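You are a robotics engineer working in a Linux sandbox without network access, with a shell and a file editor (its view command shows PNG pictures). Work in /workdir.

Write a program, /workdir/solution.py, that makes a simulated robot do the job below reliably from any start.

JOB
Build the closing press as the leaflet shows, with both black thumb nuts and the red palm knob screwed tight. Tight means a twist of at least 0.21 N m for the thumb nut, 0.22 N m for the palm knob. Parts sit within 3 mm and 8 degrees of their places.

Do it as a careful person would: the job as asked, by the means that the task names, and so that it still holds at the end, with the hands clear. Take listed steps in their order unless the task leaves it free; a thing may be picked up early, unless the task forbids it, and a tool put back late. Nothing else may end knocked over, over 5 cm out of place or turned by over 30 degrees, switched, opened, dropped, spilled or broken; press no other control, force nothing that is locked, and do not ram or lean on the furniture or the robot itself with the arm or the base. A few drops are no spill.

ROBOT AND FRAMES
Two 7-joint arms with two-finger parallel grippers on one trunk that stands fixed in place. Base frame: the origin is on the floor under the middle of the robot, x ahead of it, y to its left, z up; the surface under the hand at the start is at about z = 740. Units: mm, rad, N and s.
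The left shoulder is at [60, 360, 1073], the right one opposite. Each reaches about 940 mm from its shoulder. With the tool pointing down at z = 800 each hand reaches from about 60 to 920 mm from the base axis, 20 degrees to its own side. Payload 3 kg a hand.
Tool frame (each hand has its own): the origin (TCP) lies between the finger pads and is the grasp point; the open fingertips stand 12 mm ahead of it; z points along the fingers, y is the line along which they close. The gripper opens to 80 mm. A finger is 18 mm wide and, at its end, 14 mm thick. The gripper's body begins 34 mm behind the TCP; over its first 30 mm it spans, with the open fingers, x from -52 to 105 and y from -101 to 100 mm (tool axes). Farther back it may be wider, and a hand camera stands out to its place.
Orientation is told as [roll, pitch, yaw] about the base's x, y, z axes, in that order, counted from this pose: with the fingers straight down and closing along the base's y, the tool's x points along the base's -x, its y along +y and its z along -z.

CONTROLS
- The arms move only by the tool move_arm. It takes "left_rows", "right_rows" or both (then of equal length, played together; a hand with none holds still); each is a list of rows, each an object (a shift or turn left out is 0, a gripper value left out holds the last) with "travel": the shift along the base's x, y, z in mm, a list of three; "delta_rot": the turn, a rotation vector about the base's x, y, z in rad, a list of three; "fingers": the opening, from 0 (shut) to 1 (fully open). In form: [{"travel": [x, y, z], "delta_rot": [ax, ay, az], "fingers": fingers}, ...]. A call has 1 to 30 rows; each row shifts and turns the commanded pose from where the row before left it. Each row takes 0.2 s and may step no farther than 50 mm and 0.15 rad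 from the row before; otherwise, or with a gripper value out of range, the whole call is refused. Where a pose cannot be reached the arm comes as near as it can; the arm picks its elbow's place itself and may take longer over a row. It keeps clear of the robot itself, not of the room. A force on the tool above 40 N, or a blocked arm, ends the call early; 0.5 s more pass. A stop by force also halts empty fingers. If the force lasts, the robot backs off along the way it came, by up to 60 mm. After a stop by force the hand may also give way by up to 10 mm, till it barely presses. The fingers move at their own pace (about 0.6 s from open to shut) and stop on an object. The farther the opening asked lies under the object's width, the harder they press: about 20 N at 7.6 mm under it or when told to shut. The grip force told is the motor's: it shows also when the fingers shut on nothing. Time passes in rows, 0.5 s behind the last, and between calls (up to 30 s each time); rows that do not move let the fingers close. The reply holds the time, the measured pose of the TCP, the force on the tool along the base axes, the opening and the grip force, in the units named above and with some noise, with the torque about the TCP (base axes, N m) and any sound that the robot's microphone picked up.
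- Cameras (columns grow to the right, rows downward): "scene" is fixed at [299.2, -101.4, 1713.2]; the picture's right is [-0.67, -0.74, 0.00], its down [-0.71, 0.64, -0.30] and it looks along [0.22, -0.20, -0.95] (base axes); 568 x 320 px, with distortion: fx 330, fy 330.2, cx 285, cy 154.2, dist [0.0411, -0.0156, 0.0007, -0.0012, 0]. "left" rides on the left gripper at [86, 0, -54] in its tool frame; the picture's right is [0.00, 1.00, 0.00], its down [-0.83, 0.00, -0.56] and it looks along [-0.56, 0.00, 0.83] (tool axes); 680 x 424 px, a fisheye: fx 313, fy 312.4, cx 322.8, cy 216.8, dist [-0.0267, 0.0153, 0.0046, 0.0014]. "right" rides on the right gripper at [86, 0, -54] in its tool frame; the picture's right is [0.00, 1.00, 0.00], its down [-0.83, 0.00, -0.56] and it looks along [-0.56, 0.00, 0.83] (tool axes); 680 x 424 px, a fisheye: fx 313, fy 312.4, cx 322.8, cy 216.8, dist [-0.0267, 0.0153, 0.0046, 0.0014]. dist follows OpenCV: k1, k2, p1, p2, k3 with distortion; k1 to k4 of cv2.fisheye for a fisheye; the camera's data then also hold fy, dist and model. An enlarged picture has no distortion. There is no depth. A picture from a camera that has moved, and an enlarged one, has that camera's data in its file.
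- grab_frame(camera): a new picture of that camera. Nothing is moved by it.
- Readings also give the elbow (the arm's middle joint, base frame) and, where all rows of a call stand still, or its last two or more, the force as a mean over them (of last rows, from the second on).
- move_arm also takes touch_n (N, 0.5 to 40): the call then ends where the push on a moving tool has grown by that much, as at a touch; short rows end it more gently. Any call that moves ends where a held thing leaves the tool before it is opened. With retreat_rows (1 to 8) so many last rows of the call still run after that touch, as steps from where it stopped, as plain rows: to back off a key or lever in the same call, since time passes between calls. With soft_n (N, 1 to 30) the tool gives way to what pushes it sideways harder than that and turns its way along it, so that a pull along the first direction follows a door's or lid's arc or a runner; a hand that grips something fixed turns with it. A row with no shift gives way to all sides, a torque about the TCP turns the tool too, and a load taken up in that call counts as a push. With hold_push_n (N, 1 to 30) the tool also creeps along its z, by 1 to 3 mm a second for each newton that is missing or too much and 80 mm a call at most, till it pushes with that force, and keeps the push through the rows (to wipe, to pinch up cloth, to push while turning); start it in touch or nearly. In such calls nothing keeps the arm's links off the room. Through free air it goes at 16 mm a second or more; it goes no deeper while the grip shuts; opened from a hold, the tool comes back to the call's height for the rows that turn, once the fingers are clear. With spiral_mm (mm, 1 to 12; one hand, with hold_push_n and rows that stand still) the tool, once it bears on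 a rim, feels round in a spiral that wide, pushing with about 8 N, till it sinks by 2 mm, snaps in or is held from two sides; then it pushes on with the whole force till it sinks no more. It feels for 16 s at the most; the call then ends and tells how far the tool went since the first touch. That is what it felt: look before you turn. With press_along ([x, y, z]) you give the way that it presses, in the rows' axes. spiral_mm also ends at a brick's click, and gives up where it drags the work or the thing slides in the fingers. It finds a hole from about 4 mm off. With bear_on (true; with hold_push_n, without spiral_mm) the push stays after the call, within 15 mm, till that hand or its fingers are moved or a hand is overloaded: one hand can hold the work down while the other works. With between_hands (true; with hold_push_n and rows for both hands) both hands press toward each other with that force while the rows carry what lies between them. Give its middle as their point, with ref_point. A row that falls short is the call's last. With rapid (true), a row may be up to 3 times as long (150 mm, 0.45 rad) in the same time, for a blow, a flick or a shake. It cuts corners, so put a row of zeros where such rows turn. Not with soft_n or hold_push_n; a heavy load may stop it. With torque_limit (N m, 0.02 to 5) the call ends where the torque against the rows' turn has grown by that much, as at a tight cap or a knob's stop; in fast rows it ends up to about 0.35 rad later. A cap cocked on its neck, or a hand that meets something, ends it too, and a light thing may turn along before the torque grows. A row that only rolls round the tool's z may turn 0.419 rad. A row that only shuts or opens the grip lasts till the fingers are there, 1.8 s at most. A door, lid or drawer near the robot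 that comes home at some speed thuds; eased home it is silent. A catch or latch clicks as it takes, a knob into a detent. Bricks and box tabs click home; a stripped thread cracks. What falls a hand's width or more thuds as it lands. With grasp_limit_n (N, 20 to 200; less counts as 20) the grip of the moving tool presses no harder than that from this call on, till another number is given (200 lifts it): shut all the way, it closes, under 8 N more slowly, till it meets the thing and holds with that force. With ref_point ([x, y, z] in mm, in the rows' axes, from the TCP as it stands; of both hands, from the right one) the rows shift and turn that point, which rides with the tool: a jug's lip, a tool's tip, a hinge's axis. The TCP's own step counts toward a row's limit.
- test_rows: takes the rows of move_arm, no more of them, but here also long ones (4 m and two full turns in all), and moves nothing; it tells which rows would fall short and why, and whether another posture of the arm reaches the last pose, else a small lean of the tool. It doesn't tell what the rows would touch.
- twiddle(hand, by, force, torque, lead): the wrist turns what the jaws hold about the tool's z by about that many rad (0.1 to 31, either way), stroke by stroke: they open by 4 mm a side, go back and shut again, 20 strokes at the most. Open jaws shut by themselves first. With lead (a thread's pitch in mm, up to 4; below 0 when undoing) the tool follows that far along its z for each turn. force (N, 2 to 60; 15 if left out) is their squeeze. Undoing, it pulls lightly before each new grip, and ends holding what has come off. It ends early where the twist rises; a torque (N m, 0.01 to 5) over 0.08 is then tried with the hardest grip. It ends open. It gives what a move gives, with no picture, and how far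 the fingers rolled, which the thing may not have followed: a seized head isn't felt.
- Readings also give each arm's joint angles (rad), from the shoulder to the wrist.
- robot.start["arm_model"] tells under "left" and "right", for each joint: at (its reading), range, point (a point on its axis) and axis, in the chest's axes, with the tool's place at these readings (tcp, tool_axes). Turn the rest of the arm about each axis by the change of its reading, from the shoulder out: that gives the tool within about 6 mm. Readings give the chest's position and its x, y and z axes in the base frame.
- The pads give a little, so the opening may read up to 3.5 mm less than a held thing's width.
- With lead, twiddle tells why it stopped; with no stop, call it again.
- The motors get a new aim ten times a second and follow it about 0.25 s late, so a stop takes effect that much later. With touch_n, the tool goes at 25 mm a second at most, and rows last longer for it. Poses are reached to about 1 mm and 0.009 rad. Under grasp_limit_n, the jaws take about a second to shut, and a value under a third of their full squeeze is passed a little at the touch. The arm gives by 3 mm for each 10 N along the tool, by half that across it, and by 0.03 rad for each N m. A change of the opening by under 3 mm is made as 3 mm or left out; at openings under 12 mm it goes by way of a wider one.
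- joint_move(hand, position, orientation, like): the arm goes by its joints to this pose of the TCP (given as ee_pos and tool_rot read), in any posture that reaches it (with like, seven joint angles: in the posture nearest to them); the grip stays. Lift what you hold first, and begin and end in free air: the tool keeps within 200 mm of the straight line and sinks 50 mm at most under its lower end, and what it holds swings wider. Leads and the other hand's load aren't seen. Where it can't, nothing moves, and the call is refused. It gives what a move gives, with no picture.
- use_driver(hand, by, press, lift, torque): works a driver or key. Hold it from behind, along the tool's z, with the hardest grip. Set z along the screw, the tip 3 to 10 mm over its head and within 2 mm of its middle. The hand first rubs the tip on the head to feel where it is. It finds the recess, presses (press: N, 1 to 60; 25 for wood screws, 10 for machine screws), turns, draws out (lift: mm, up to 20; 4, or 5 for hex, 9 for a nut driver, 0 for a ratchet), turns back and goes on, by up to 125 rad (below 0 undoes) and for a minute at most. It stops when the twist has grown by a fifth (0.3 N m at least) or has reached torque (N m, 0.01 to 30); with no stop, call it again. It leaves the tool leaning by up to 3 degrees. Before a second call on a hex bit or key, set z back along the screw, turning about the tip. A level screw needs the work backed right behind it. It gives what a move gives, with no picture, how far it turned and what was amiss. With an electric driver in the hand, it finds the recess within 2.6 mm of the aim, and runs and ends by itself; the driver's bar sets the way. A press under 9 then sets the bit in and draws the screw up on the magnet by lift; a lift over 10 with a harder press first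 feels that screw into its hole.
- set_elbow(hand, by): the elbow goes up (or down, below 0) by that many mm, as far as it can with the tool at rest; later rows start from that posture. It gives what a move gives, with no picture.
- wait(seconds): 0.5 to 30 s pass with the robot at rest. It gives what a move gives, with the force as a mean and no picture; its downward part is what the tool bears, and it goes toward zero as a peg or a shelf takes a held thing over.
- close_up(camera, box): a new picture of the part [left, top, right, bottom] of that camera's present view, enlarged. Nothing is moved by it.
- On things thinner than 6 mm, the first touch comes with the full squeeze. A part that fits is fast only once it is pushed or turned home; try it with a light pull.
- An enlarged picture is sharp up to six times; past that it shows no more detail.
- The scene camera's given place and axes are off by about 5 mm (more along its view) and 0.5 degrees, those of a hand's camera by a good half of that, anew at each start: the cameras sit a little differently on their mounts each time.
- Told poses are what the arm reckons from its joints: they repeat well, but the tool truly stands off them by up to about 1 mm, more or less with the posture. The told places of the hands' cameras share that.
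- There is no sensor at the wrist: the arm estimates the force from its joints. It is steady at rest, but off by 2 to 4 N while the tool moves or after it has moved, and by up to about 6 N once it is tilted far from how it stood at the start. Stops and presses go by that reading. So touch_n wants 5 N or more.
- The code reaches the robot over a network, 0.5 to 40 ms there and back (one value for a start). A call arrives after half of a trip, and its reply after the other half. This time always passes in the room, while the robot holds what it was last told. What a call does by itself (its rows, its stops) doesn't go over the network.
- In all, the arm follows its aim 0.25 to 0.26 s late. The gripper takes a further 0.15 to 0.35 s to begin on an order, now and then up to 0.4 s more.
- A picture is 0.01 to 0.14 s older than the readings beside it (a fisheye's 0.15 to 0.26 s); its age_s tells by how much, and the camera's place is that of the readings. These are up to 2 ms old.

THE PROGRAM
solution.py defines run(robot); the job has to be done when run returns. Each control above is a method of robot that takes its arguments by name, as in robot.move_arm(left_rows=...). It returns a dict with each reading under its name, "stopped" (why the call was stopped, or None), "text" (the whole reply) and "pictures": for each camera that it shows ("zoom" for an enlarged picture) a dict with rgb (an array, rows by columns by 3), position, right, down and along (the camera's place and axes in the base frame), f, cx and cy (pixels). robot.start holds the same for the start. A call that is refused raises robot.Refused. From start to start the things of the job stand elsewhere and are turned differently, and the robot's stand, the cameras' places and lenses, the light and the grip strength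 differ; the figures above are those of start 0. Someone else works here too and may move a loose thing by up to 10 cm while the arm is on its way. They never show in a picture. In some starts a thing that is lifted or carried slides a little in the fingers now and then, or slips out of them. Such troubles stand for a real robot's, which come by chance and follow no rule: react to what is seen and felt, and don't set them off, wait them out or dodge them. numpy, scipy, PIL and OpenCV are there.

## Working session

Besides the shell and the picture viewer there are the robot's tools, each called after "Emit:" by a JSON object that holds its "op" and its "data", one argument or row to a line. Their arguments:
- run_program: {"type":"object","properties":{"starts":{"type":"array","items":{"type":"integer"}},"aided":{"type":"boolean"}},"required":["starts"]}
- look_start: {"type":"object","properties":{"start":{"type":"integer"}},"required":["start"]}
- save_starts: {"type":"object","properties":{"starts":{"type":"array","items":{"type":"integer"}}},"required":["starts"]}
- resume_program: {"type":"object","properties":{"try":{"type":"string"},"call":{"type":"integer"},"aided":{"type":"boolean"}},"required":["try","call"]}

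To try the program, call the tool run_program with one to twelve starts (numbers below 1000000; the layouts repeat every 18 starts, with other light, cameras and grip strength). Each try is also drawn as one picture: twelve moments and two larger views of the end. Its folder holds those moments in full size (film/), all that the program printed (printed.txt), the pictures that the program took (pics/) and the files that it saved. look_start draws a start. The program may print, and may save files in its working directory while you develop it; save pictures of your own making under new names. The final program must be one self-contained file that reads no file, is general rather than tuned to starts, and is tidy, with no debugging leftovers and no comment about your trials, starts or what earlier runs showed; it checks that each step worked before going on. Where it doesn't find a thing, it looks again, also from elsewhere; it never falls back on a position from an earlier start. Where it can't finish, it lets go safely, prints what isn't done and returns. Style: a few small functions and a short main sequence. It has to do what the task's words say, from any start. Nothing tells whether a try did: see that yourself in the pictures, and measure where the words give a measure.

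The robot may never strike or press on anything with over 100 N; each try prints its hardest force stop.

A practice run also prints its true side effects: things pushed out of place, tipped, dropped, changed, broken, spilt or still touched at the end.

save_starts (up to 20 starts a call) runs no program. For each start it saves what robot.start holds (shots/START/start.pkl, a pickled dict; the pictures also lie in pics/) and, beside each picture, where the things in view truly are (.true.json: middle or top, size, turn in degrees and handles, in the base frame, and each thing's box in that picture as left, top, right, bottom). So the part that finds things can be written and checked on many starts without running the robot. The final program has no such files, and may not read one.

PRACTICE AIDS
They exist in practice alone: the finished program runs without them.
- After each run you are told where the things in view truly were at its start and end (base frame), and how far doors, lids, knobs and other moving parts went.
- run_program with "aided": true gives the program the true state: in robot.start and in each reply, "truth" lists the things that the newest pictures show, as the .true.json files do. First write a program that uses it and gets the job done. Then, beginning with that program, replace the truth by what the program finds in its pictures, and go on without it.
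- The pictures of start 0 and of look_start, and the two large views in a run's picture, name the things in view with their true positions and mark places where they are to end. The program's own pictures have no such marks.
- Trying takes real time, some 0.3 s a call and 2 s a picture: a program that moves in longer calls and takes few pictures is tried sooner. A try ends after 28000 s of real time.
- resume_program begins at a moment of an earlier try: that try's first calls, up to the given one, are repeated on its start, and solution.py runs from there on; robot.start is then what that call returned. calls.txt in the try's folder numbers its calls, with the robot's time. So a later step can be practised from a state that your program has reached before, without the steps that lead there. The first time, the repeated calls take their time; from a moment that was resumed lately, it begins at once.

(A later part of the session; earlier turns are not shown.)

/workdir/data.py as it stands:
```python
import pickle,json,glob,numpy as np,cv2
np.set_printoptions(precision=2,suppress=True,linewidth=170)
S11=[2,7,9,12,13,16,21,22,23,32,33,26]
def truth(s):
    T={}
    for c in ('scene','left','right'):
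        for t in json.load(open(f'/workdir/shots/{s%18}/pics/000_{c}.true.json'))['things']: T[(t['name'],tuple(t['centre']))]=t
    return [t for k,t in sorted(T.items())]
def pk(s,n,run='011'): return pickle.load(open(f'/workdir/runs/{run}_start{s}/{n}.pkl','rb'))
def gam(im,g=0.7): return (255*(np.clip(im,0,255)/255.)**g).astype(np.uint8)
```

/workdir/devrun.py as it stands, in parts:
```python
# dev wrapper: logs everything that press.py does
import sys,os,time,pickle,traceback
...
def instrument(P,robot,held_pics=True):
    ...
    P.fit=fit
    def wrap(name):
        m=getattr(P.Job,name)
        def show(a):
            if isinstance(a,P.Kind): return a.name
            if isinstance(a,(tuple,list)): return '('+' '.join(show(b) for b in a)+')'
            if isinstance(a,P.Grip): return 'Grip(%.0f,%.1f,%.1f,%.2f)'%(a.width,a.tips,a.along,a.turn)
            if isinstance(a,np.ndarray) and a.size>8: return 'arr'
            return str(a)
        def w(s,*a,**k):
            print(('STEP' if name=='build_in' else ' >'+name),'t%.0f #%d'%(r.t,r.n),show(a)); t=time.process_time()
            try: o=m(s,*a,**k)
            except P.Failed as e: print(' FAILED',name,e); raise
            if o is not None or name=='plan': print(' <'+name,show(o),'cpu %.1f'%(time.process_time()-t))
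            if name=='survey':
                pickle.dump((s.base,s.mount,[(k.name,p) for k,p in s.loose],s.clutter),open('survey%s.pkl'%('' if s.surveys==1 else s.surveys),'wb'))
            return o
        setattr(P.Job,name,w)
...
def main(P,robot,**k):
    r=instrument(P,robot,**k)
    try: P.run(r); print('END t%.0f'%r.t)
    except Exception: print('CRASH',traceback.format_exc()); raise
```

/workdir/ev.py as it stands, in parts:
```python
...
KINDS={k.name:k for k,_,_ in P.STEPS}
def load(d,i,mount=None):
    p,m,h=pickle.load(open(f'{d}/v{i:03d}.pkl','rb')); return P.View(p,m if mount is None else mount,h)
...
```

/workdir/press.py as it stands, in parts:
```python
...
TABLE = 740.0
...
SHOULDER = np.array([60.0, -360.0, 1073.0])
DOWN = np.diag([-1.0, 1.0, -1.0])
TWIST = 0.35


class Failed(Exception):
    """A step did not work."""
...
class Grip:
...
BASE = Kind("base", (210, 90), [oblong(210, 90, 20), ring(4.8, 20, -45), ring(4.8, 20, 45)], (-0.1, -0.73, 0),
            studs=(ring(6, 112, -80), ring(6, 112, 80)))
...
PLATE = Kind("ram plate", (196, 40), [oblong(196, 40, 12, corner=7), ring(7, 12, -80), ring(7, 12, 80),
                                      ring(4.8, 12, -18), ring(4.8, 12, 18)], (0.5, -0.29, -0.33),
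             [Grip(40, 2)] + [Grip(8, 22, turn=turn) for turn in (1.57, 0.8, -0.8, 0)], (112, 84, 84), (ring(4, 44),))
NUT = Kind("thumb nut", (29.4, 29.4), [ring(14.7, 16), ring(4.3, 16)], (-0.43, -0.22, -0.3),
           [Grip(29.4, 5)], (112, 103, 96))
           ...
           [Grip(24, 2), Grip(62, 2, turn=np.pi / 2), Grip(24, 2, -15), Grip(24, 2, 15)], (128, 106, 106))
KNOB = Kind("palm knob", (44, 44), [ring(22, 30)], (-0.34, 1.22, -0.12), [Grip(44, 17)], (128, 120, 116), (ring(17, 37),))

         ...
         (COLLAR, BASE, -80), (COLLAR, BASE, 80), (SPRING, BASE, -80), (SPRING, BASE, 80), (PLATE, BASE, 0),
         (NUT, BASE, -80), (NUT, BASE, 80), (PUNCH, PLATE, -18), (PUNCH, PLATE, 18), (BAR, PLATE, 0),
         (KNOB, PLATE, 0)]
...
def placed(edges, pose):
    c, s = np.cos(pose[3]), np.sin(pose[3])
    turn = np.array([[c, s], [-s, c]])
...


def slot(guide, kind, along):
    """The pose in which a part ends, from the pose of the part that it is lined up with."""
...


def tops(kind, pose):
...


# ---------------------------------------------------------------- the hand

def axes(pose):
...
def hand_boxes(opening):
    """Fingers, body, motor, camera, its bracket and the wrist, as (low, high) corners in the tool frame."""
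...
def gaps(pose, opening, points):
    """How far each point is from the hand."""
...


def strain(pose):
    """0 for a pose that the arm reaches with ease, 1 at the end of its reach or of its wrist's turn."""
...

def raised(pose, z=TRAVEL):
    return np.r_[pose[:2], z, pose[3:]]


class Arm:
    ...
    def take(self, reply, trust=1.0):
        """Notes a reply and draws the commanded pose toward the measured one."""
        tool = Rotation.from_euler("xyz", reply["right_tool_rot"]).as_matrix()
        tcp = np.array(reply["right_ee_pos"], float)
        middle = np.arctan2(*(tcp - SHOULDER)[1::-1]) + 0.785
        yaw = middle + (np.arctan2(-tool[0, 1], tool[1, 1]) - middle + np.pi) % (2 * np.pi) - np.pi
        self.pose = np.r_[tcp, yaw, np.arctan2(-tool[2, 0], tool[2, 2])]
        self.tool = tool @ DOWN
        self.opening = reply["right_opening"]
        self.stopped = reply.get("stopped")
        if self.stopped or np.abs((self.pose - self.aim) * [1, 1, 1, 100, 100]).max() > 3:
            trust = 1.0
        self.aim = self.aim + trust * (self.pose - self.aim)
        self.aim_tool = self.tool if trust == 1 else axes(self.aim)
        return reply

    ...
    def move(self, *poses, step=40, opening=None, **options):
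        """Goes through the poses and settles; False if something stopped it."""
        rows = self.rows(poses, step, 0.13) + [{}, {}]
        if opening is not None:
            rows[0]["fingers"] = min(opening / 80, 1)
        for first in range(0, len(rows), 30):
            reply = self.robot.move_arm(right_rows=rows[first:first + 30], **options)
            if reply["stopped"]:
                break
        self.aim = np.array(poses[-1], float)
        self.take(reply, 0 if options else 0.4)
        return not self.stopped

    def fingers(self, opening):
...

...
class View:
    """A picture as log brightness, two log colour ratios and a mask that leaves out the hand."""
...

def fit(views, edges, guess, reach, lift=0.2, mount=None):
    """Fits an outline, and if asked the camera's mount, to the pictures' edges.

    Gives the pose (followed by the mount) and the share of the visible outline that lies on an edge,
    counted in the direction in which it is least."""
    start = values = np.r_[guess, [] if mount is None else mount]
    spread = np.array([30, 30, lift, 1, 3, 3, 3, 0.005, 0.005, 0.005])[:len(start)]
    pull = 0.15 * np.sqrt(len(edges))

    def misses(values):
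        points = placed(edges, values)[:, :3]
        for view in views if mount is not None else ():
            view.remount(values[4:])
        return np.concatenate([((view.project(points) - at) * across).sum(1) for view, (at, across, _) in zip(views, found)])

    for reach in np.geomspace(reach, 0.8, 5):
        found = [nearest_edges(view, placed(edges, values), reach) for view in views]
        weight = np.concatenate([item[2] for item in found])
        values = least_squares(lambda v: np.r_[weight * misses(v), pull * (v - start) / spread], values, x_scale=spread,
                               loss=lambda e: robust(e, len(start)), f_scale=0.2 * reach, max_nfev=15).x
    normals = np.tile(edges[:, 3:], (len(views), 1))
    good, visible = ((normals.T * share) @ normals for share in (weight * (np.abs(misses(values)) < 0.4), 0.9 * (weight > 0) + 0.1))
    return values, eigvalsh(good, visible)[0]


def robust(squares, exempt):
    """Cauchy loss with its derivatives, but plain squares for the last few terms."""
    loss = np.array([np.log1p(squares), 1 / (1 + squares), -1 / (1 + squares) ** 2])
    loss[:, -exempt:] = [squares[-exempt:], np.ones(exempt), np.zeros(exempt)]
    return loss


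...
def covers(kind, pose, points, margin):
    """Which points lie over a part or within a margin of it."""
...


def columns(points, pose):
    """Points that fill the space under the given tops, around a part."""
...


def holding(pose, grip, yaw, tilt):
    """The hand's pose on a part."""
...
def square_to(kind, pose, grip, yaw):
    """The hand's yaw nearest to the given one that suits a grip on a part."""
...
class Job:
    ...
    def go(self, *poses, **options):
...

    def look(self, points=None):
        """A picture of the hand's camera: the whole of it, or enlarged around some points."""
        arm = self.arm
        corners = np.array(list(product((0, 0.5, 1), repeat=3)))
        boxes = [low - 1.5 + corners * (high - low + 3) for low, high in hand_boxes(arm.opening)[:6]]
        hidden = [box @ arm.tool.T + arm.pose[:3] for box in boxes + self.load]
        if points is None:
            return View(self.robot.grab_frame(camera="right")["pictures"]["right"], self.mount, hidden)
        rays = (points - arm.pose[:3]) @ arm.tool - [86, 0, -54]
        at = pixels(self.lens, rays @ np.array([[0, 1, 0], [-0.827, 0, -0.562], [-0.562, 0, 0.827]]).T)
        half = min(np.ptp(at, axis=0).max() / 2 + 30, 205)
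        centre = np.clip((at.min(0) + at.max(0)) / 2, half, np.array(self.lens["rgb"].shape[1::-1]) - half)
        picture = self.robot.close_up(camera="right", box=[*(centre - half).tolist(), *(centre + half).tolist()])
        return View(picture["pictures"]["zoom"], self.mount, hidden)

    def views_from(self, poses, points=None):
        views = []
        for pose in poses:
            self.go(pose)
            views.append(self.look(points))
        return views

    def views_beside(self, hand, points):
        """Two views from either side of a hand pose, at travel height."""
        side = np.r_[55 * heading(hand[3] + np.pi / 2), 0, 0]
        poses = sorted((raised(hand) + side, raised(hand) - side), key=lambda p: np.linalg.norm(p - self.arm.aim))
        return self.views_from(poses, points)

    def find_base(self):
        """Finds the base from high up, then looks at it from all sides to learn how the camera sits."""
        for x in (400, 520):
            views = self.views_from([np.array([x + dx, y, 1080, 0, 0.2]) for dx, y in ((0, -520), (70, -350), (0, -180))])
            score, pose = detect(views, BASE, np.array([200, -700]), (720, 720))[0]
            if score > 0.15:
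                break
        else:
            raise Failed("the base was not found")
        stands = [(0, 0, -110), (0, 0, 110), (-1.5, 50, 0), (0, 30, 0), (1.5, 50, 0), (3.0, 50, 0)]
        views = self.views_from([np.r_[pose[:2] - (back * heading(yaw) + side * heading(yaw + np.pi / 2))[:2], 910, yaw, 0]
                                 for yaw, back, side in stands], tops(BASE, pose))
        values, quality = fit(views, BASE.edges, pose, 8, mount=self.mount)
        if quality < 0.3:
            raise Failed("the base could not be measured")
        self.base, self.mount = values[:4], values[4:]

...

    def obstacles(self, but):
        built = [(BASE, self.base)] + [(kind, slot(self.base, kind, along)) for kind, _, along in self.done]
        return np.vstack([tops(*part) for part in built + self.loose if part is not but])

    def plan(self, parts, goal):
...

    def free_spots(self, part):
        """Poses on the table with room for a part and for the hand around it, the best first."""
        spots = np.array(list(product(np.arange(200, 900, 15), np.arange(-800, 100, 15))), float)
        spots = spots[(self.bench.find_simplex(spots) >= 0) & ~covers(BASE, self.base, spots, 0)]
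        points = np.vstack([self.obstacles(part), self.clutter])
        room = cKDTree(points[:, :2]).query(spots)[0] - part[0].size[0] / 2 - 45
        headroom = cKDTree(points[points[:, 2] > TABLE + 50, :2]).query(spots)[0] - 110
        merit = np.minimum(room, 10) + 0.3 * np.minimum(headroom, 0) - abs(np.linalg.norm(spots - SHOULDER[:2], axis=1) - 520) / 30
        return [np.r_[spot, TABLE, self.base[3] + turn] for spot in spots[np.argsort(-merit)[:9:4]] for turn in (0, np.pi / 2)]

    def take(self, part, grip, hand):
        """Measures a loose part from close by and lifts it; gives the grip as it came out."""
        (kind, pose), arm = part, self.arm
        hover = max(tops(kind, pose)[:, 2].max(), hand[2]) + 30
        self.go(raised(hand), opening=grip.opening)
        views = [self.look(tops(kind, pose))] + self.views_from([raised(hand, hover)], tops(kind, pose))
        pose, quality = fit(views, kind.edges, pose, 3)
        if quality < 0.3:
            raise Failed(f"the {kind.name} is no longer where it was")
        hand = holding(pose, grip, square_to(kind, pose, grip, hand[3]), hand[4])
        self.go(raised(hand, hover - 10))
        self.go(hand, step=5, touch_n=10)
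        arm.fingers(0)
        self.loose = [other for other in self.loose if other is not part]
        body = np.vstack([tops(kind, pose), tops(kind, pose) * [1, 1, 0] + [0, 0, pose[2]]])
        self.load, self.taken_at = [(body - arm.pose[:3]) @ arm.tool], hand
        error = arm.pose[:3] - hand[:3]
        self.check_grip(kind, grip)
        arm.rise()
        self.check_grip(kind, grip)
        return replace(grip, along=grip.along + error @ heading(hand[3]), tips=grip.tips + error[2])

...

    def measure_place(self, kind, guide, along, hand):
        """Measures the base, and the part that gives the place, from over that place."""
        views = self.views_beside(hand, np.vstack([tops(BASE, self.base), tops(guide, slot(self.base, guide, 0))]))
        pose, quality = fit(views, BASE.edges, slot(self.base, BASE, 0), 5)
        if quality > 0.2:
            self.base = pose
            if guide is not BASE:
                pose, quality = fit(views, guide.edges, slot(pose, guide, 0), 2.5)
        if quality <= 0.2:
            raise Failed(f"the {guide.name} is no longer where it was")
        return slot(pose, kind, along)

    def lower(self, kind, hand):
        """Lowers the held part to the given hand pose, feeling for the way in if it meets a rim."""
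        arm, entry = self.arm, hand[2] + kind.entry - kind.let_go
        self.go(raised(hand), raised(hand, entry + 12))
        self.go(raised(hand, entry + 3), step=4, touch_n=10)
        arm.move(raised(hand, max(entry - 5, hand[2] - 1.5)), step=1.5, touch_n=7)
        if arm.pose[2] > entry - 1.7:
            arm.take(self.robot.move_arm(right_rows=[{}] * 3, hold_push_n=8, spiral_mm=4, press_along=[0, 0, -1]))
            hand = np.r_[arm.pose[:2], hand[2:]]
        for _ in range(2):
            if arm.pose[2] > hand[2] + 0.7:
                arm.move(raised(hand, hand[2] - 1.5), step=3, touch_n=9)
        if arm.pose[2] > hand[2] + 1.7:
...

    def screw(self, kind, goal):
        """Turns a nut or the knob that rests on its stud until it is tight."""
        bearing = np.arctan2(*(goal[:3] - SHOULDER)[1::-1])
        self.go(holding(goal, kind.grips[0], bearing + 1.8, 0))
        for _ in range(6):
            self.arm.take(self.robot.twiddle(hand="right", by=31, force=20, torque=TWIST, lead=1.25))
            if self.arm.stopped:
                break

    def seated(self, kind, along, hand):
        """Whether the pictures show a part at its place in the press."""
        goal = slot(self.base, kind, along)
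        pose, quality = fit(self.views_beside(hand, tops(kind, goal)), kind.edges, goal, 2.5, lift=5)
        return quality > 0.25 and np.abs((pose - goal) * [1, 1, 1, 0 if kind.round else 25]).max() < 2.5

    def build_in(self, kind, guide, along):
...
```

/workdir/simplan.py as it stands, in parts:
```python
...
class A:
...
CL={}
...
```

```bash
cd /workdir; python3 - <<'E'
s=open('press.py').read()
s=s.replace("def fit(views, edges, guess, reach, lift=0.2, mount=None):","def fit(views, edges, guess, reach, shift=30, lift=0.2, mount=None):")
s=s.replace("np.array([30, 30, lift, 1,","np.array([shift, shift, lift, 1,")
open('press.py','w').write(s)
E
cat > slides.py <<'E'
from ev import *
from itertools import product
def held(f):
    pic,mount,name,grip,pose,tool,op,t=pickle.load(open(f,'rb')); K=KINDS[name]; g=P.Grip(*grip)
    corners=np.array(list(product((0,.5,1),repeat=3)))
    hid=[(low-.5+corners*(high-low+1))@tool.T+pose[:3] for low,high in P.hand_boxes(op)[:6]]
    v=P.View(pic,mount,hid)
    off=P.holding(np.zeros(4),g,pose[3],pose[4])[:3]
    return v,K,np.r_[pose[:3]-off,pose[3]-g.turn],op
if __name__=='__main__':
 for d in sys.argv[1:]:
  H=sorted(glob.glob(d+'/h*.pkl')); out=[]
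  for i,f in enumerate(H):
    v,K,g,op=held(f)
    p,q=P.fit([v],K.edges,g,4,shift=0.6,lift=10)
    out.append((K.name,p[2]-g[2],q))
  print(d)
  s=''; last=None
  for i,(n,z,q) in enumerate(out):
    if i%3==0: s+=' | %d %s'%(i,n.split()[-1])
    s+=' %.1f(%d)'%(z,10*q)
  print(s)
E
python3 slides.py runs/013_*
```

```text
runs/013_start55
 | 0 block 0.0(6) 0.0(6) 0.4(5) | 3 pin 0.3(3) 0.1(5) 0.1(3) | 6 pin -0.2(4) 0.6(5) -0.2(5) | 9 nest -0.2(2) 0.0(3) 0.3(2) | 12 nest 0.3(2) 1.5(3) 0.3(3) | 15 collar 0.2(7) 0.6(8) 0.1(8) | 18 collar 0.6(8) 0.7(5) 0.2(9) | 21 spring -0.7(4) -0.2(3) 0.7(2) | 24 spring -0.7(4) -0.6(4) 0.7(4) | 27 plate 0.1(4) -0.1(2) -0.5(3) | 30 nut 0.2(6) 0.5(8) 0.4(8) | 33 nut 0.3(8) 0.1(7) 0.9(8) | 36 punch -0.6(4) 0.7(4) 0.2(4) | 39 punch 0.1(4) 0.5(4) 1.1(2) | 42 bar 0.6(5) 0.3(7) 0.3(7) | 45 knob 0.5(2) 1.3(3) 0.9(4) | 48 knob 1.0(2) 1.4(3) 0.9(4) | 51 knob 1.4(3) 1.7(3) 1.3(4)
runs/013_start57
 | 0 block 1.0(7) 1.0(7) 0.2(6) | 3 pin -0.2(4) 0.3(4) 1.2(4) | 6 pin 1.2(5) 1.0(4) -1.2(5) | 9 nest 0.2(1) 0.0(2) -2.3(2) | 12 nest -0.1(4) 0.1(3) 0.4(3) | 15 nest -1.0(3) -3.6(4) -1.6(6) | 18 nest -0.3(4) -0.4(4) -0.2(5) | 21 collar 0.8(7) 1.1(8) 1.0(9) | 24 collar 0.8(8) 0.7(8) 1.0(8) | 27 spring -0.8(5) 1.2(5) 0.8(3) | 30 spring 1.3(8) 1.3(7) -0.8(7) | 33 plate 0.6(8) 0.5(8) 0.8(6) | 36 nut 0.1(7) 0.8(7) 0.3(7) | 39 nut 0.7(7) 1.0(8) 0.5(8) | 42 punch 0.7(3) 0.8(3) -0.5(3) | 45 punch 0.4(2) 1.1(5) 1.3(4) | 48 bar 0.5(7) 0.6(7) 0.5(5) | 51 knob 1.0(4) 1.2(4) 1.0(4) | 54 knob 0.5(4) 0.7(4) 0.5(5) | 57 knob 0.4(4)
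runs/013_start59
 | 0 block 0.6(3) 0.6(3) 0.3(2) | 3 pin 0.3(2) 0.6(2) 1.1(3) | 6 pin 0.8(3) 1.7(2) 0.2(2) | 9 nest 0.7(0) 0.2(0) 1.8(0) | 12 nest -0.1(5) -0.1(5) 1.2(2) | 15 collar 0.0(4) 0.6(1) 0.4(2) | 18 collar -0.7(3) -0.5(6) 0.9(3) | 21 spring 0.9(3) 0.9(4) 1.0(3) | 24 spring 0.3(3) 0.5(4) 0.7(4) | 27 plate -2.1(0) -1.5(0) -1.1(0) | 30 nut -0.1(3) 0.3(2) 0.7(3) | 33 nut 0.6(5) 0.8(6) 0.5(3) | 36 punch 0.7(2) 0.8(1) 1.4(3) | 39 punch 0.1(2) 0.6(2) 0.8(1) | 42 bar 0.8(4) 0.9(3) 0.5(4) | 45 knob -0.0(2) 0.4(3) 0.8(3) | 48 knob -0.0(1) 0.1(2) -0.5(2) | 51 knob -0.7(3)
runs/013_start61
 | 0 block 0.2(5) 0.4(4) 0.7(3) | 3 pin 0.2(5) 0.2(4) -0.1(3) | 6 pin 0.5(4) 0.6(5) -0.3(5) | 9 nest -0.3(4) -0.2(4) -0.4(4) | 12 nest 0.4(2) 0.7(0) 1.9(2) | 15 collar 0.2(8) 0.1(8) 0.2(8) | 18 collar -0.4(8) -0.2(8) 0.3(8) | 21 spring -1.2(6) -1.6(3) 0.6(4) | 24 spring -0.4(3) -0.7(5) -0.1(4) | 27 plate -1.5(2) -1.5(2) -1.0(0) | 30 nut 0.4(8) 0.7(8) 0.7(8) | 33 nut -0.2(8) 0.2(8) 0.1(8) | 36 punch -0.2(4) 0.0(3) 0.1(5) | 39 punch -0.3(4) -0.4(4) -0.7(5) | 42 punch 0.2(4) 0.7(4) 0.6(7) | 45 bar 0.4(8) -0.4(6) -1.1(3) | 48 knob -1.0(4) -1.0(3) -1.4(4) | 51 knob -0.7(3) -0.8(3)
```

```bash
cd /workdir; python3 - <<'E'
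s=open('press.py').read()
a=s.index("    def free_spots("); b=s.index("    def take(self, part")
s=s[:a]+'''    def free_spots(self, part):
        """Poses on the table with room for a part and for the hand around it, the best first."""
        spots = np.array(list(product(np.arange(200, 900, 15), np.arange(-800, 100, 15))), float)
        handy = abs(np.linalg.norm(spots - SHOULDER[:2], axis=1) - 520) < 200
        spots = spots[handy & (self.bench.find_simplex(spots) >= 0) & ~covers(BASE, self.base, spots, 0)]
        points = np.vstack([self.obstacles(part), self.clutter])
        room = cKDTree(points[:, :2]).query(spots)[0] - part[0].size[0] / 2
        headroom = cKDTree(points[points[:, 2] > TABLE + 50, :2]).query(spots)[0]
        best = np.argsort(-np.minimum(room, 55) - 0.3 * np.minimum(headroom, 110))[:16:5]
        return [np.r_[spot, TABLE, self.base[3] + turn] for spot in spots[best[room[best] > 6]] for turn in (0, np.pi / 2)]

'''+s[b:]
open('press.py','w').write(s)
E
python3 simplan.py 0 2 4 8 10
```

```text
0 5s MOVE lock nest t0.00; to [ 395. -365.]
2 9s MOVE locating pin t0.15; to [ 425. -485.]; MOVE return spring t0.60; to [ 365. -470.]; MOVE return spring t0.45; to [ 425. -530.]; FAIL die block; nest g0 t0.00 room 20/7 str 0.0/0.7; plate g1 t0.00 room 36/40 str 0.0/0.0; knob g0 t0.45 room 64/99 str 0.6/0.0
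4 4s MOVE lock nest t0.00; to [290. -65.]
8 6s MOVE lock nest t0.00; to [ 680. -155.]; plate g1 t0.00 room 37/40 str 0.0/0.0
10 7s block g1 t0.45 room 13/5 str 0.0/0.0; pin g0 t0.30 room 12/7 str 0.0/0.0; nest g0 t0.45 room 73/10 str 0.6/0.0; MOVE lock nest t0.45; to [ 575. -200.]; plate g3 t0.00 room 21/48 str 0.0/0.0; punch g0 t0.45 room 52/7 str 0.0/0.0
```

```bash
cd /workdir; cat > t.py <<'E'
from ev import *
T=truth(2)
for t in T: print(t['name'],t['centre'],t['yaw'],end='; ')
print()
b=[t for t in T if t['name']=='die block'][0]; pose=np.array([*b['centre'][:2],740,np.radians(b['yaw'])])
oth=np.vstack([P.tops(KINDS.get(t['name'],P.BASE),np.array([*t['centre'][:2],740,np.radians(t['yaw'])])) for t in T if t is not b and (t['name'] in KINDS or t['name']=='press base')])
c=P.columns(oth,pose)
for al in (0,-32,32,45,-45):
  g=P.Grip(36,6,al)
  for y in (-2.3,.8,3.9):
    yaw=P.square_to(P.BLOCK,pose,g,y)
    print(al,'%.2f'%yaw,' '.join('%.2f:%.1f/%.0f'%(t,P.strain(P.holding(pose,g,yaw,t)),P.gaps(P.holding(pose,g,yaw,t),45,c[c[:,2]>745]).min()) for t in (-.45,-.3,-.15,0,.15,.3,.45,.6)))
E
python3 t.py
```

```text
die block [264.0, -266.0, 748.0] -93.0; keeper bar [351.0, -547.0, 745.0] -145.0; locating pin [277.0, -168.0, 759.0] 169.0; locating pin [403.0, -83.0, 759.0] 29.0; lock nest [252.0, -21.0, 753.0] -96.0; lock nest [390.0, -153.0, 753.0] -107.0; press base [418.0, -299.0, 796.0] -100.0; punch [389.0, -24.0, 762.0] 18.0; punch [512.0, -51.0, 762.0] -60.0; ram plate [547.0, -278.0, 762.0] -88.0; return spring [248.0, -393.0, 758.0] 154.0; return spring [298.0, -393.0, 758.0] -29.0; stop collar [448.0, -104.0, 754.0] 100.0; stop collar [512.0, -133.0, 754.0] -165.0; thumb nut [502.0, -480.0, 748.0] 36.0; thumb nut [544.0, -413.0, 748.0] -15.0; 
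0 -1.62 -0.45:1.7/0 -0.30:1.8/1 -0.15:2.4/15 0.00:2.7/30 0.15:2.9/30 0.30:3.0/27 0.45:3.0/22 0.60:2.8/17
0 1.52 -0.45:3.0/0 -0.30:3.0/2 -0.15:2.9/19 0.00:2.7/33 0.15:2.4/33 0.30:1.8/30 0.45:1.1/22 0.60:0.3/13
0 4.66 -0.45:1.8/0 -0.30:2.0/1 -0.15:2.4/15 0.00:2.7/30 0.15:2.9/30 0.30:3.2/27 0.45:3.5/22 0.60:3.8/17
-32 -1.62 -0.45:1.9/17 -0.30:1.7/14 -0.15:1.8/21 0.00:2.2/30 0.15:2.5/32 0.30:2.7/28 0.45:2.7/24 0.60:2.6/19
-32 1.52 -0.45:3.1/0 -0.30:3.2/4 -0.15:3.2/19 0.00:3.1/33 0.15:2.8/31 0.30:2.4/28 0.45:1.8/24 0.60:1.0/20
-32 4.66 -0.45:1.6/17 -0.30:1.7/14 -0.15:1.9/21 0.00:2.2/30 0.15:2.5/32 0.30:2.8/28 0.45:3.1/24 0.60:3.4/19
32 -1.62 -0.45:1.8/0 -0.30:2.4/6 -0.15:2.8/18 0.00:3.1/33 0.15:3.2/30 0.30:3.2/25 0.45:3.1/18 0.60:2.8/9
32 1.52 -0.45:2.7/22 -0.30:2.7/28 -0.15:2.5/32 0.00:2.2/25 0.15:1.8/16 0.30:1.2/8 0.45:0.4/0 0.60:0.0/0
32 4.66 -0.45:2.0/0 -0.30:2.4/6 -0.15:2.8/18 0.00:3.1/33 0.15:3.2/30 0.30:3.6/25 0.45:3.9/18 0.60:4.2/9
45 -1.62 -0.45:2.0/9 -0.30:2.6/19 -0.15:3.0/28 0.00:3.2/32 0.15:3.3/25 0.30:3.3/15 0.45:3.1/6 0.60:2.8/0
45 1.52 -0.45:2.5/25 -0.30:2.5/29 -0.15:2.3/32 0.00:2.0/24 0.15:1.5/16 0.30:0.9/8 0.45:0.1/1 0.60:0.0/0
45 4.66 -0.45:2.1/9 -0.30:2.6/19 -0.15:3.0/28 0.00:3.2/32 0.15:3.3/25 0.30:3.7/15 0.45:4.1/6 0.60:4.4/0
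-45 -1.62 -0.45:2.0/13 -0.30:1.8/18 -0.15:1.6/23 0.00:2.0/29 0.15:2.3/33 0.30:2.5/29 0.45:2.5/25 0.60:2.5/20
-45 1.52 -0.45:3.1/0 -0.30:3.3/8 -0.15:3.3/21 0.00:3.2/32 0.15:3.0/31 0.30:2.6/27 0.45:2.0/23 0.60:1.3/19
-45 4.66 -0.45:1.5/13 -0.30:1.7/18 -0.15:1.9/23 0.00:2.1/29 0.15:2.3/33 0.30:2.6/29 0.45:3.0/25 0.60:3.3/20
```

```bash
cd /workdir; cat > t.py <<'E'
exec(open('simplan.py').read().split('for s in map')[0])
s=2
j=P.Job.__new__(P.Job); j.arm=A(); j.done=[]; T=truth(s)
ps=lambda t:np.array([*t['centre'][:2],740,np.radians(t['yaw'])])
j.base=ps([t for t in T if t['name']=='press base'][0]); j.loose=[(KINDS[t['name']],ps(t)) for t in T if t['name'] in KINDS]
j.clutter=CL[s][3]; j.loose+=[(P.KNOB,p) for n,p in CL[s][2] if n=='palm knob']
j.bench=P.Delaunay(np.vstack([P.tops(*p)[:,:2] for p in j.loose]))
part=[p for p in j.loose if p[0] is P.BLOCK][0]
print(j.free_spots(part))
im=np.zeros((700,900,3),np.uint8)
for q in j.clutter: cv2.circle(im,(int(100-q[1]),int(800-q[0])),2,(0,0,255),-1)
for q in j.obstacles(None): cv2.circle(im,(int(100-q[1]),int(800-q[0])),1,(255,255,255),-1)
for r in (320,720): cv2.circle(im,(460,740),r,(0,255,0),1)
cv2.imwrite('pics/t.png',np.hstack([cv2.resize(im,(630,490)),cv2.resize(cv2.imread('shots/2/pics/000_scene.png')[:,100:512],(630,490))]))
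E
python3 t.py
```

```text
[]
```

View /workdir/pics/t.png

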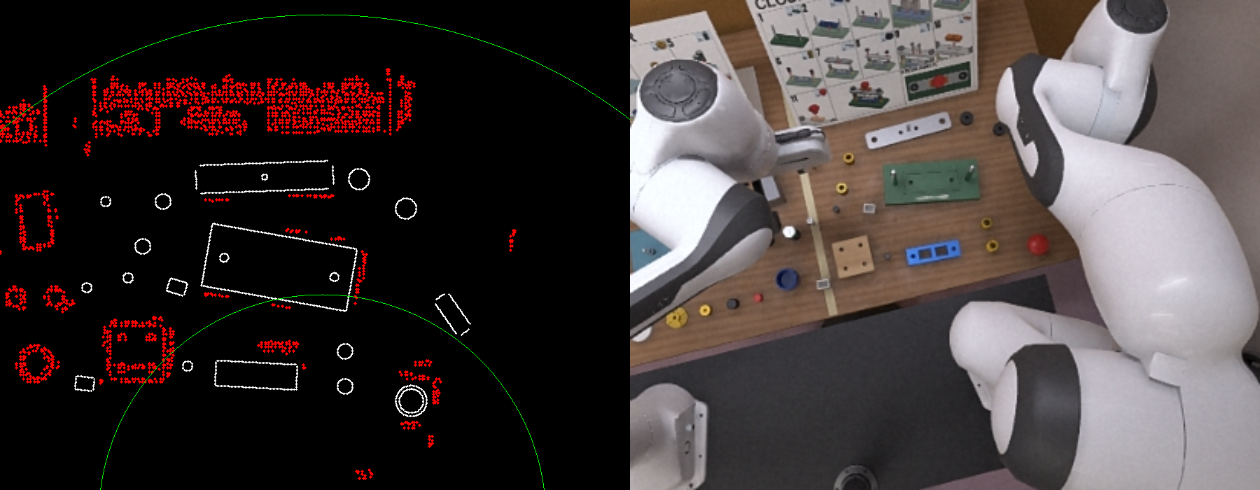

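```bash
cd /workdir; python3 - <<'E'
s=open('press.py').read()
a=s.index("    def free_spots("); b=s.index("    def take(self, part")
s=s[:a]+'''    def free_spots(self, part):
        """Poses on the table with room for a part and for the hand around it, the best first."""
        grid = np.array(list(product(np.arange(200, 900, 15), np.arange(-800, 100, 15))), float)
        grid = grid[(self.bench.find_simplex(grid) >= 0) & ~np.any([covers(*other, grid, 0) for other in self.parts()], axis=0)]
        spots = np.array([[*at, TABLE, self.base[3] + turn] for at in grid for turn in (0, np.pi / 2)])
        points = np.vstack([self.obstacles(part), self.clutter])
        room = cKDTree(points[:, :2]).query([tops(part[0], spot)[::3, :2] for spot in spots])[0].min(1)
        headroom = cKDTree(points[points[:, 2] > TABLE + 50, :2]).query(spots[:, :2])[0]
        awkward = np.maximum(abs(np.linalg.norm(spots[:, :2] - SHOULDER[:2], axis=1) - 520), 180)
        best = np.argsort(0.5 * awkward - np.minimum(room, 50) - 0.3 * np.minimum(headroom, 110))
        return spots[best[room[best] > 18][:45:3]]

'''+s[b:]
s=s.replace('''    def obstacles(self, but):
        built = [(BASE, self.base)] + [(kind, slot(self.base, kind, along)) for kind, _, along in self.done]
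        return np.vstack([tops(*part) for part in built + self.loose if part is not but])
''','''    def built(self):
        return [(BASE, self.base)] + [(kind, slot(self.base, kind, along)) for kind, _, along in self.done]

    def parts(self):
        return self.built() + self.loose

    def obstacles(self, but):
        return np.vstack([tops(*part) for part in self.parts() if part is not but])
''')
open('press.py','w').write(s)
E
python3 simplan.py 0 2 4 8 10
```

```text
0 5s MOVE lock nest t0.00; to [530. -80.]
2 9s MOVE die block t0.30; to [ 411.51 -475.56]; MOVE die block t0.00; to [ 430.56 -498.49]; nest g0 t0.00 room 20/7 str 0.0/0.7; spring g0 t0.45 room 12/5 str 0.0/0.0; spring g0 t0.60 room 29/6 str 0.1/0.0; plate g1 t0.00 room 36/40 str 0.0/0.0; knob g0 t0.45 room 64/99 str 0.6/0.0
4 4s MOVE lock nest t0.00; to [290. -65.]
8 7s MOVE lock nest t0.00; to [ 500. -410.]; plate g1 t0.00 room 37/40 str 0.0/0.0
10 8s block g1 t0.45 room 13/5 str 0.0/0.0; pin g0 t0.30 room 12/7 str 0.0/0.0; nest g0 t0.45 room 73/10 str 0.6/0.0; MOVE lock nest t0.45; to [ 575. -200.]; plate g3 t0.00 room 21/48 str 0.0/0.0; punch g0 t0.45 room 52/7 str 0.0/0.0
```

```bash
cd /workdir; python3 - <<'E'
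s=open('press.py').read()
def rep(a,b):
    global s
    assert s.count(a)==1,a
    s=s.replace(a,b)
rep("[Grip(44, 17)], (128, 120, 116)","[Grip(44, 17)], (128, 123, 116)")
rep("(NUT, BASE, -80), (NUT, BASE, 80)","(NUT, PLATE, -80), (NUT, PLATE, 80)")
rep('''        rows = self.rows(poses, step, 0.13) + [{}, {}]
        if opening is not None:
            rows[0]["fingers"] = min(opening / 80, 1)
        for first in range(0, len(rows), 30):
            reply = self.robot.move_arm(right_rows=rows[first:first + 30], **options)
            if reply["stopped"]:
                break
        self.aim = np.array(poses[-1], float)
        self.take(reply, 0 if options else 0.4)
        return not self.stopped
''','''        for path in (poses, poses[-1:]):
            rows = self.rows(path, step, 0.13) + [{}, {}]
            if opening is not None:
                rows[0]["fingers"] = min(opening / 80, 1)
            for first in range(0, len(rows), 30):
                reply = self.robot.move_arm(right_rows=rows[first:first + 30], **options)
                if reply["stopped"]:
                    break
            self.aim = np.array(path[-1], float)
            self.take(reply, 0 if options else 0.4)
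            if options or self.stopped or apart(self.pose, path[-1]) < 2:
                break
        return not self.stopped
''')
rep("if self.stopped or np.abs((self.pose - self.aim) * [1, 1, 1, 100, 100]).max() > 3:","if self.stopped or apart(self.pose, self.aim) > 2.5:")
rep('''def raised(pose''','''def apart(one, other):
    """The largest difference between two hand poses, a hundredth of a rad counting as 1 mm."""
    return np.abs((one - other) * [1, 1, 1, 100, 100]).max()


def raised(pose''')
rep('''def robust(squares''','''def measure(views, kind, guess, reach, lift=0.2):
    """A part's pose near a guess, or None if its outline does not show there in the single pictures."""
    pose = fit(views, kind.edges, guess, reach, lift)[0]
    return pose if np.mean([fit([view], kind.edges, pose, 1.2)[1] for view in views]) > 0.38 else None


def robust(squares''')
rep("def fit(views, edges, guess, reach, shift=30, lift=0.2, mount=None):","def fit(views, edges, guess, reach, lift=0.2, mount=None):")
rep("np.array([shift, shift, lift, 1,","np.array([30, 30, lift, 1,")
rep('''# ---------------------------------------------------------------- the hand
''','''def body(kind, pose, floor=TABLE):
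    """Points whose hull is the part, as far as it stands above a given height."""
    top = placed(kind.rims[0][::2], pose)[:, :3]
    return np.vstack([top, top * [1, 1, 0] + [0, 0, max(pose[2], floor)]])


# ---------------------------------------------------------------- the hand
''')
rep('''    def look(self, points=None):
        """A picture of the hand's camera: the whole of it, or enlarged around some points."""
''','''    def look(self, part=None):
        """A picture of the hand's camera: the whole of it, or enlarged around a part."""
''')
rep('''        if points is None:
            return View(self.robot.grab_frame(camera="right")["pictures"]["right"], self.mount, hidden)
''','''        if part is None:
            return View(self.robot.grab_frame(camera="right")["pictures"]["right"], self.mount, hidden)
        points = placed(part[0].rims[0], part[1])[:, :3]
        hidden += [body(*other, points[0, 2]) for other in self.built() if body(*other)[0, 2] > points[0, 2] + 1]
''')
rep('''    def views_from(self, poses, points=None):''','''    def views_from(self, poses, part=None):''')
rep("views.append(self.look(points))","views.append(self.look(part))")
rep("def views_beside(self, hand, points):","def views_beside(self, hand, part):")
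rep("return self.views_from(poses, points)","return self.views_from(poses, part)")
rep('''                                 for yaw, back, side in stands], tops(BASE, pose))''','''                                 for yaw, back, side in stands], (BASE, pose))''')
rep('''        return [(BASE, self.base)] + [(kind, slot(self.base, kind, along)) for kind, _, along in self.done]
''','''        return [(kind, slot(self.base, kind, along)) for kind, _, along in self.done]
''')
rep("        return self.built() + self.loose\n","        return [(BASE, self.base)] + self.built() + self.loose\n")
rep('''        views = [self.look(tops(kind, pose))] + self.views_from([raised(hand, hover)], tops(kind, pose))
        pose, quality = fit(views, kind.edges, pose, 3)
        if quality < 0.3:
''','''        pose = measure([self.look(part)] + self.views_from([raised(hand, hover)], part), kind, pose, 3)
        if pose is None:
''')
rep('''        body = np.vstack([tops(kind, pose), tops(kind, pose) * [1, 1, 0] + [0, 0, pose[2]]])
        self.load, self.taken_at = [(body - arm.pose[:3]) @ arm.tool], hand
''','''        self.load, self.taken_at = [(body(kind, pose) - arm.pose[:3]) @ arm.tool], hand
''')
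a=s.index("    def measure_place("); b=s.index("    def screw(")
s=s[:a]+'''    def measure_place(self, kind, guide, along, hand):
        """Measures the part that gives a place from over that place, and with it where the press stands."""
        guess = slot(self.base, guide, 0)
        pose = measure(self.views_beside(hand, (guide, guess)), guide, guess, 4)
        if pose is None:
            raise Failed(f"the {guide.name} is no longer where it was")
        self.base = slot(pose, BASE, 0)
        return slot(pose, kind, along)

    def lower(self, kind, hand):
        """Lowers the held part to the given hand pose, feeling for the way in if it meets a rim."""
        arm, entry = self.arm, hand[2] + kind.entry - kind.let_go
        self.go(raised(hand), raised(hand, entry + 14))
        arm.move(raised(hand, max(entry - 5, hand[2] - 1.5)), step=2, touch_n=7)
        if arm.pose[2] > entry - 1.7:
            arm.take(self.robot.move_arm(right_rows=[{}] * 3, hold_push_n=8, spiral_mm=4, press_along=[0, 0, -1]))
            hand = np.r_[arm.pose[:2], hand[2:]]
        for _ in range(2):
            if arm.pose[2] > hand[2] + 0.7:
                arm.move(raised(hand, hand[2] - 1.5), step=3, touch_n=9)
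        if arm.pose[2] > hand[2] + SLIDE:
            raise Failed(f"the {kind.name} did not go in")

'''+s[b:]
rep("TWIST = 0.35\n","TWIST = 0.35\nSLIDE = 5.5\n")
rep('''        pose, quality = fit(self.views_beside(hand, tops(kind, goal)), kind.edges, goal, 2.5, lift=5)
        return quality > 0.25 and np.abs((pose - goal) * [1, 1, 1, 0 if kind.round else 25]).max() < 2.5
''','''        pose = measure(self.views_beside(hand, (kind, goal)), kind, goal, 2.5, lift=5)
        return pose is not None and np.abs((pose - goal) * [1, 1, 1, 0 if kind.round else 25]).max() < 2.5
''')
open('press.py','w').write(s)

s=open('devrun.py').read()
rep('''    def wrap(name):''','''    m0=P.measure
    def measure(views,kind,guess,reach,*a,**k):
        P.fit=f0
        try:
            o=m0(views,kind,guess,reach,*a,**k); p=f0(views,kind.edges,guess,reach,*a,**k)[0]
            q=[f0([v],kind.edges,p,1.2)[1] for v in views]
        finally: P.fit=fit
        pickle.dump(([v.n for v in views],kind.name,kind.edges,guess,reach,a,k,(p,np.mean(q))),open('f%03d.pkl'%nf[0],'wb'))
        print('  meas f%03d'%nf[0],kind.name,'v%d-%d'%(views[0].n,views[-1].n),p,'d',(p-guess)*[1,1,1,57.3],'q',np.array(q),'NONE' if o is None else ''); nf[0]+=1; return o
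    P.measure=measure
    def wrap(name):''')
s+='''
def probe(P,job,kind):
    """loosening torque curve"""
    a=job.arm; r=job.robot
    a.fingers(0); T=[]
    for i in range(14):
        o=r.r.move_arm(right_rows=[{"delta_rot":[0,0,0.02 if i else 0]},{},{}]); r.n+=1
        T.append((o['right_tool_rot'][2],o['right_torque'][2]))
    a.take(o); T=np.array(T); print('PROBE',kind.name,'gf',o['right_grip_force'],'op',o['right_opening'],'ang',(np.unwrap(T[:,0])-T[0,0]).round(3).tolist(),'T',T[:,1].tolist())
    a.take(r.twiddle(hand="right",by=31,force=20,torque=P.TWIST,lead=1.25))
'''
open('devrun.py','w').write(s)
E
cat > solution.py <<'E'
import sys; sys.path.insert(0,'/workdir'); sys.dont_write_bytecode=True
import press as P, devrun
def run(robot):
    s0=P.Job.screw
    def screw(s,kind,goal):
        s0(s,kind,goal)
        if len(s.done)!=11: devrun.probe(P,s,kind)
    P.Job.screw=screw
    devrun.main(P,robot)
E
sed -i "s/P.fit(\[v\],K.edges,g,4,shift=0.6,lift=10)/P.fit([v],K.edges,g,4,lift=10)/" slides.py
python3 -c "import press" && python3 simplan.py 1
```

```text
1 7s nest g0 t0.30 room 13/9 str 0.0/0.0; plate g3 t0.00 room 45/48 str 0.0/0.0
```

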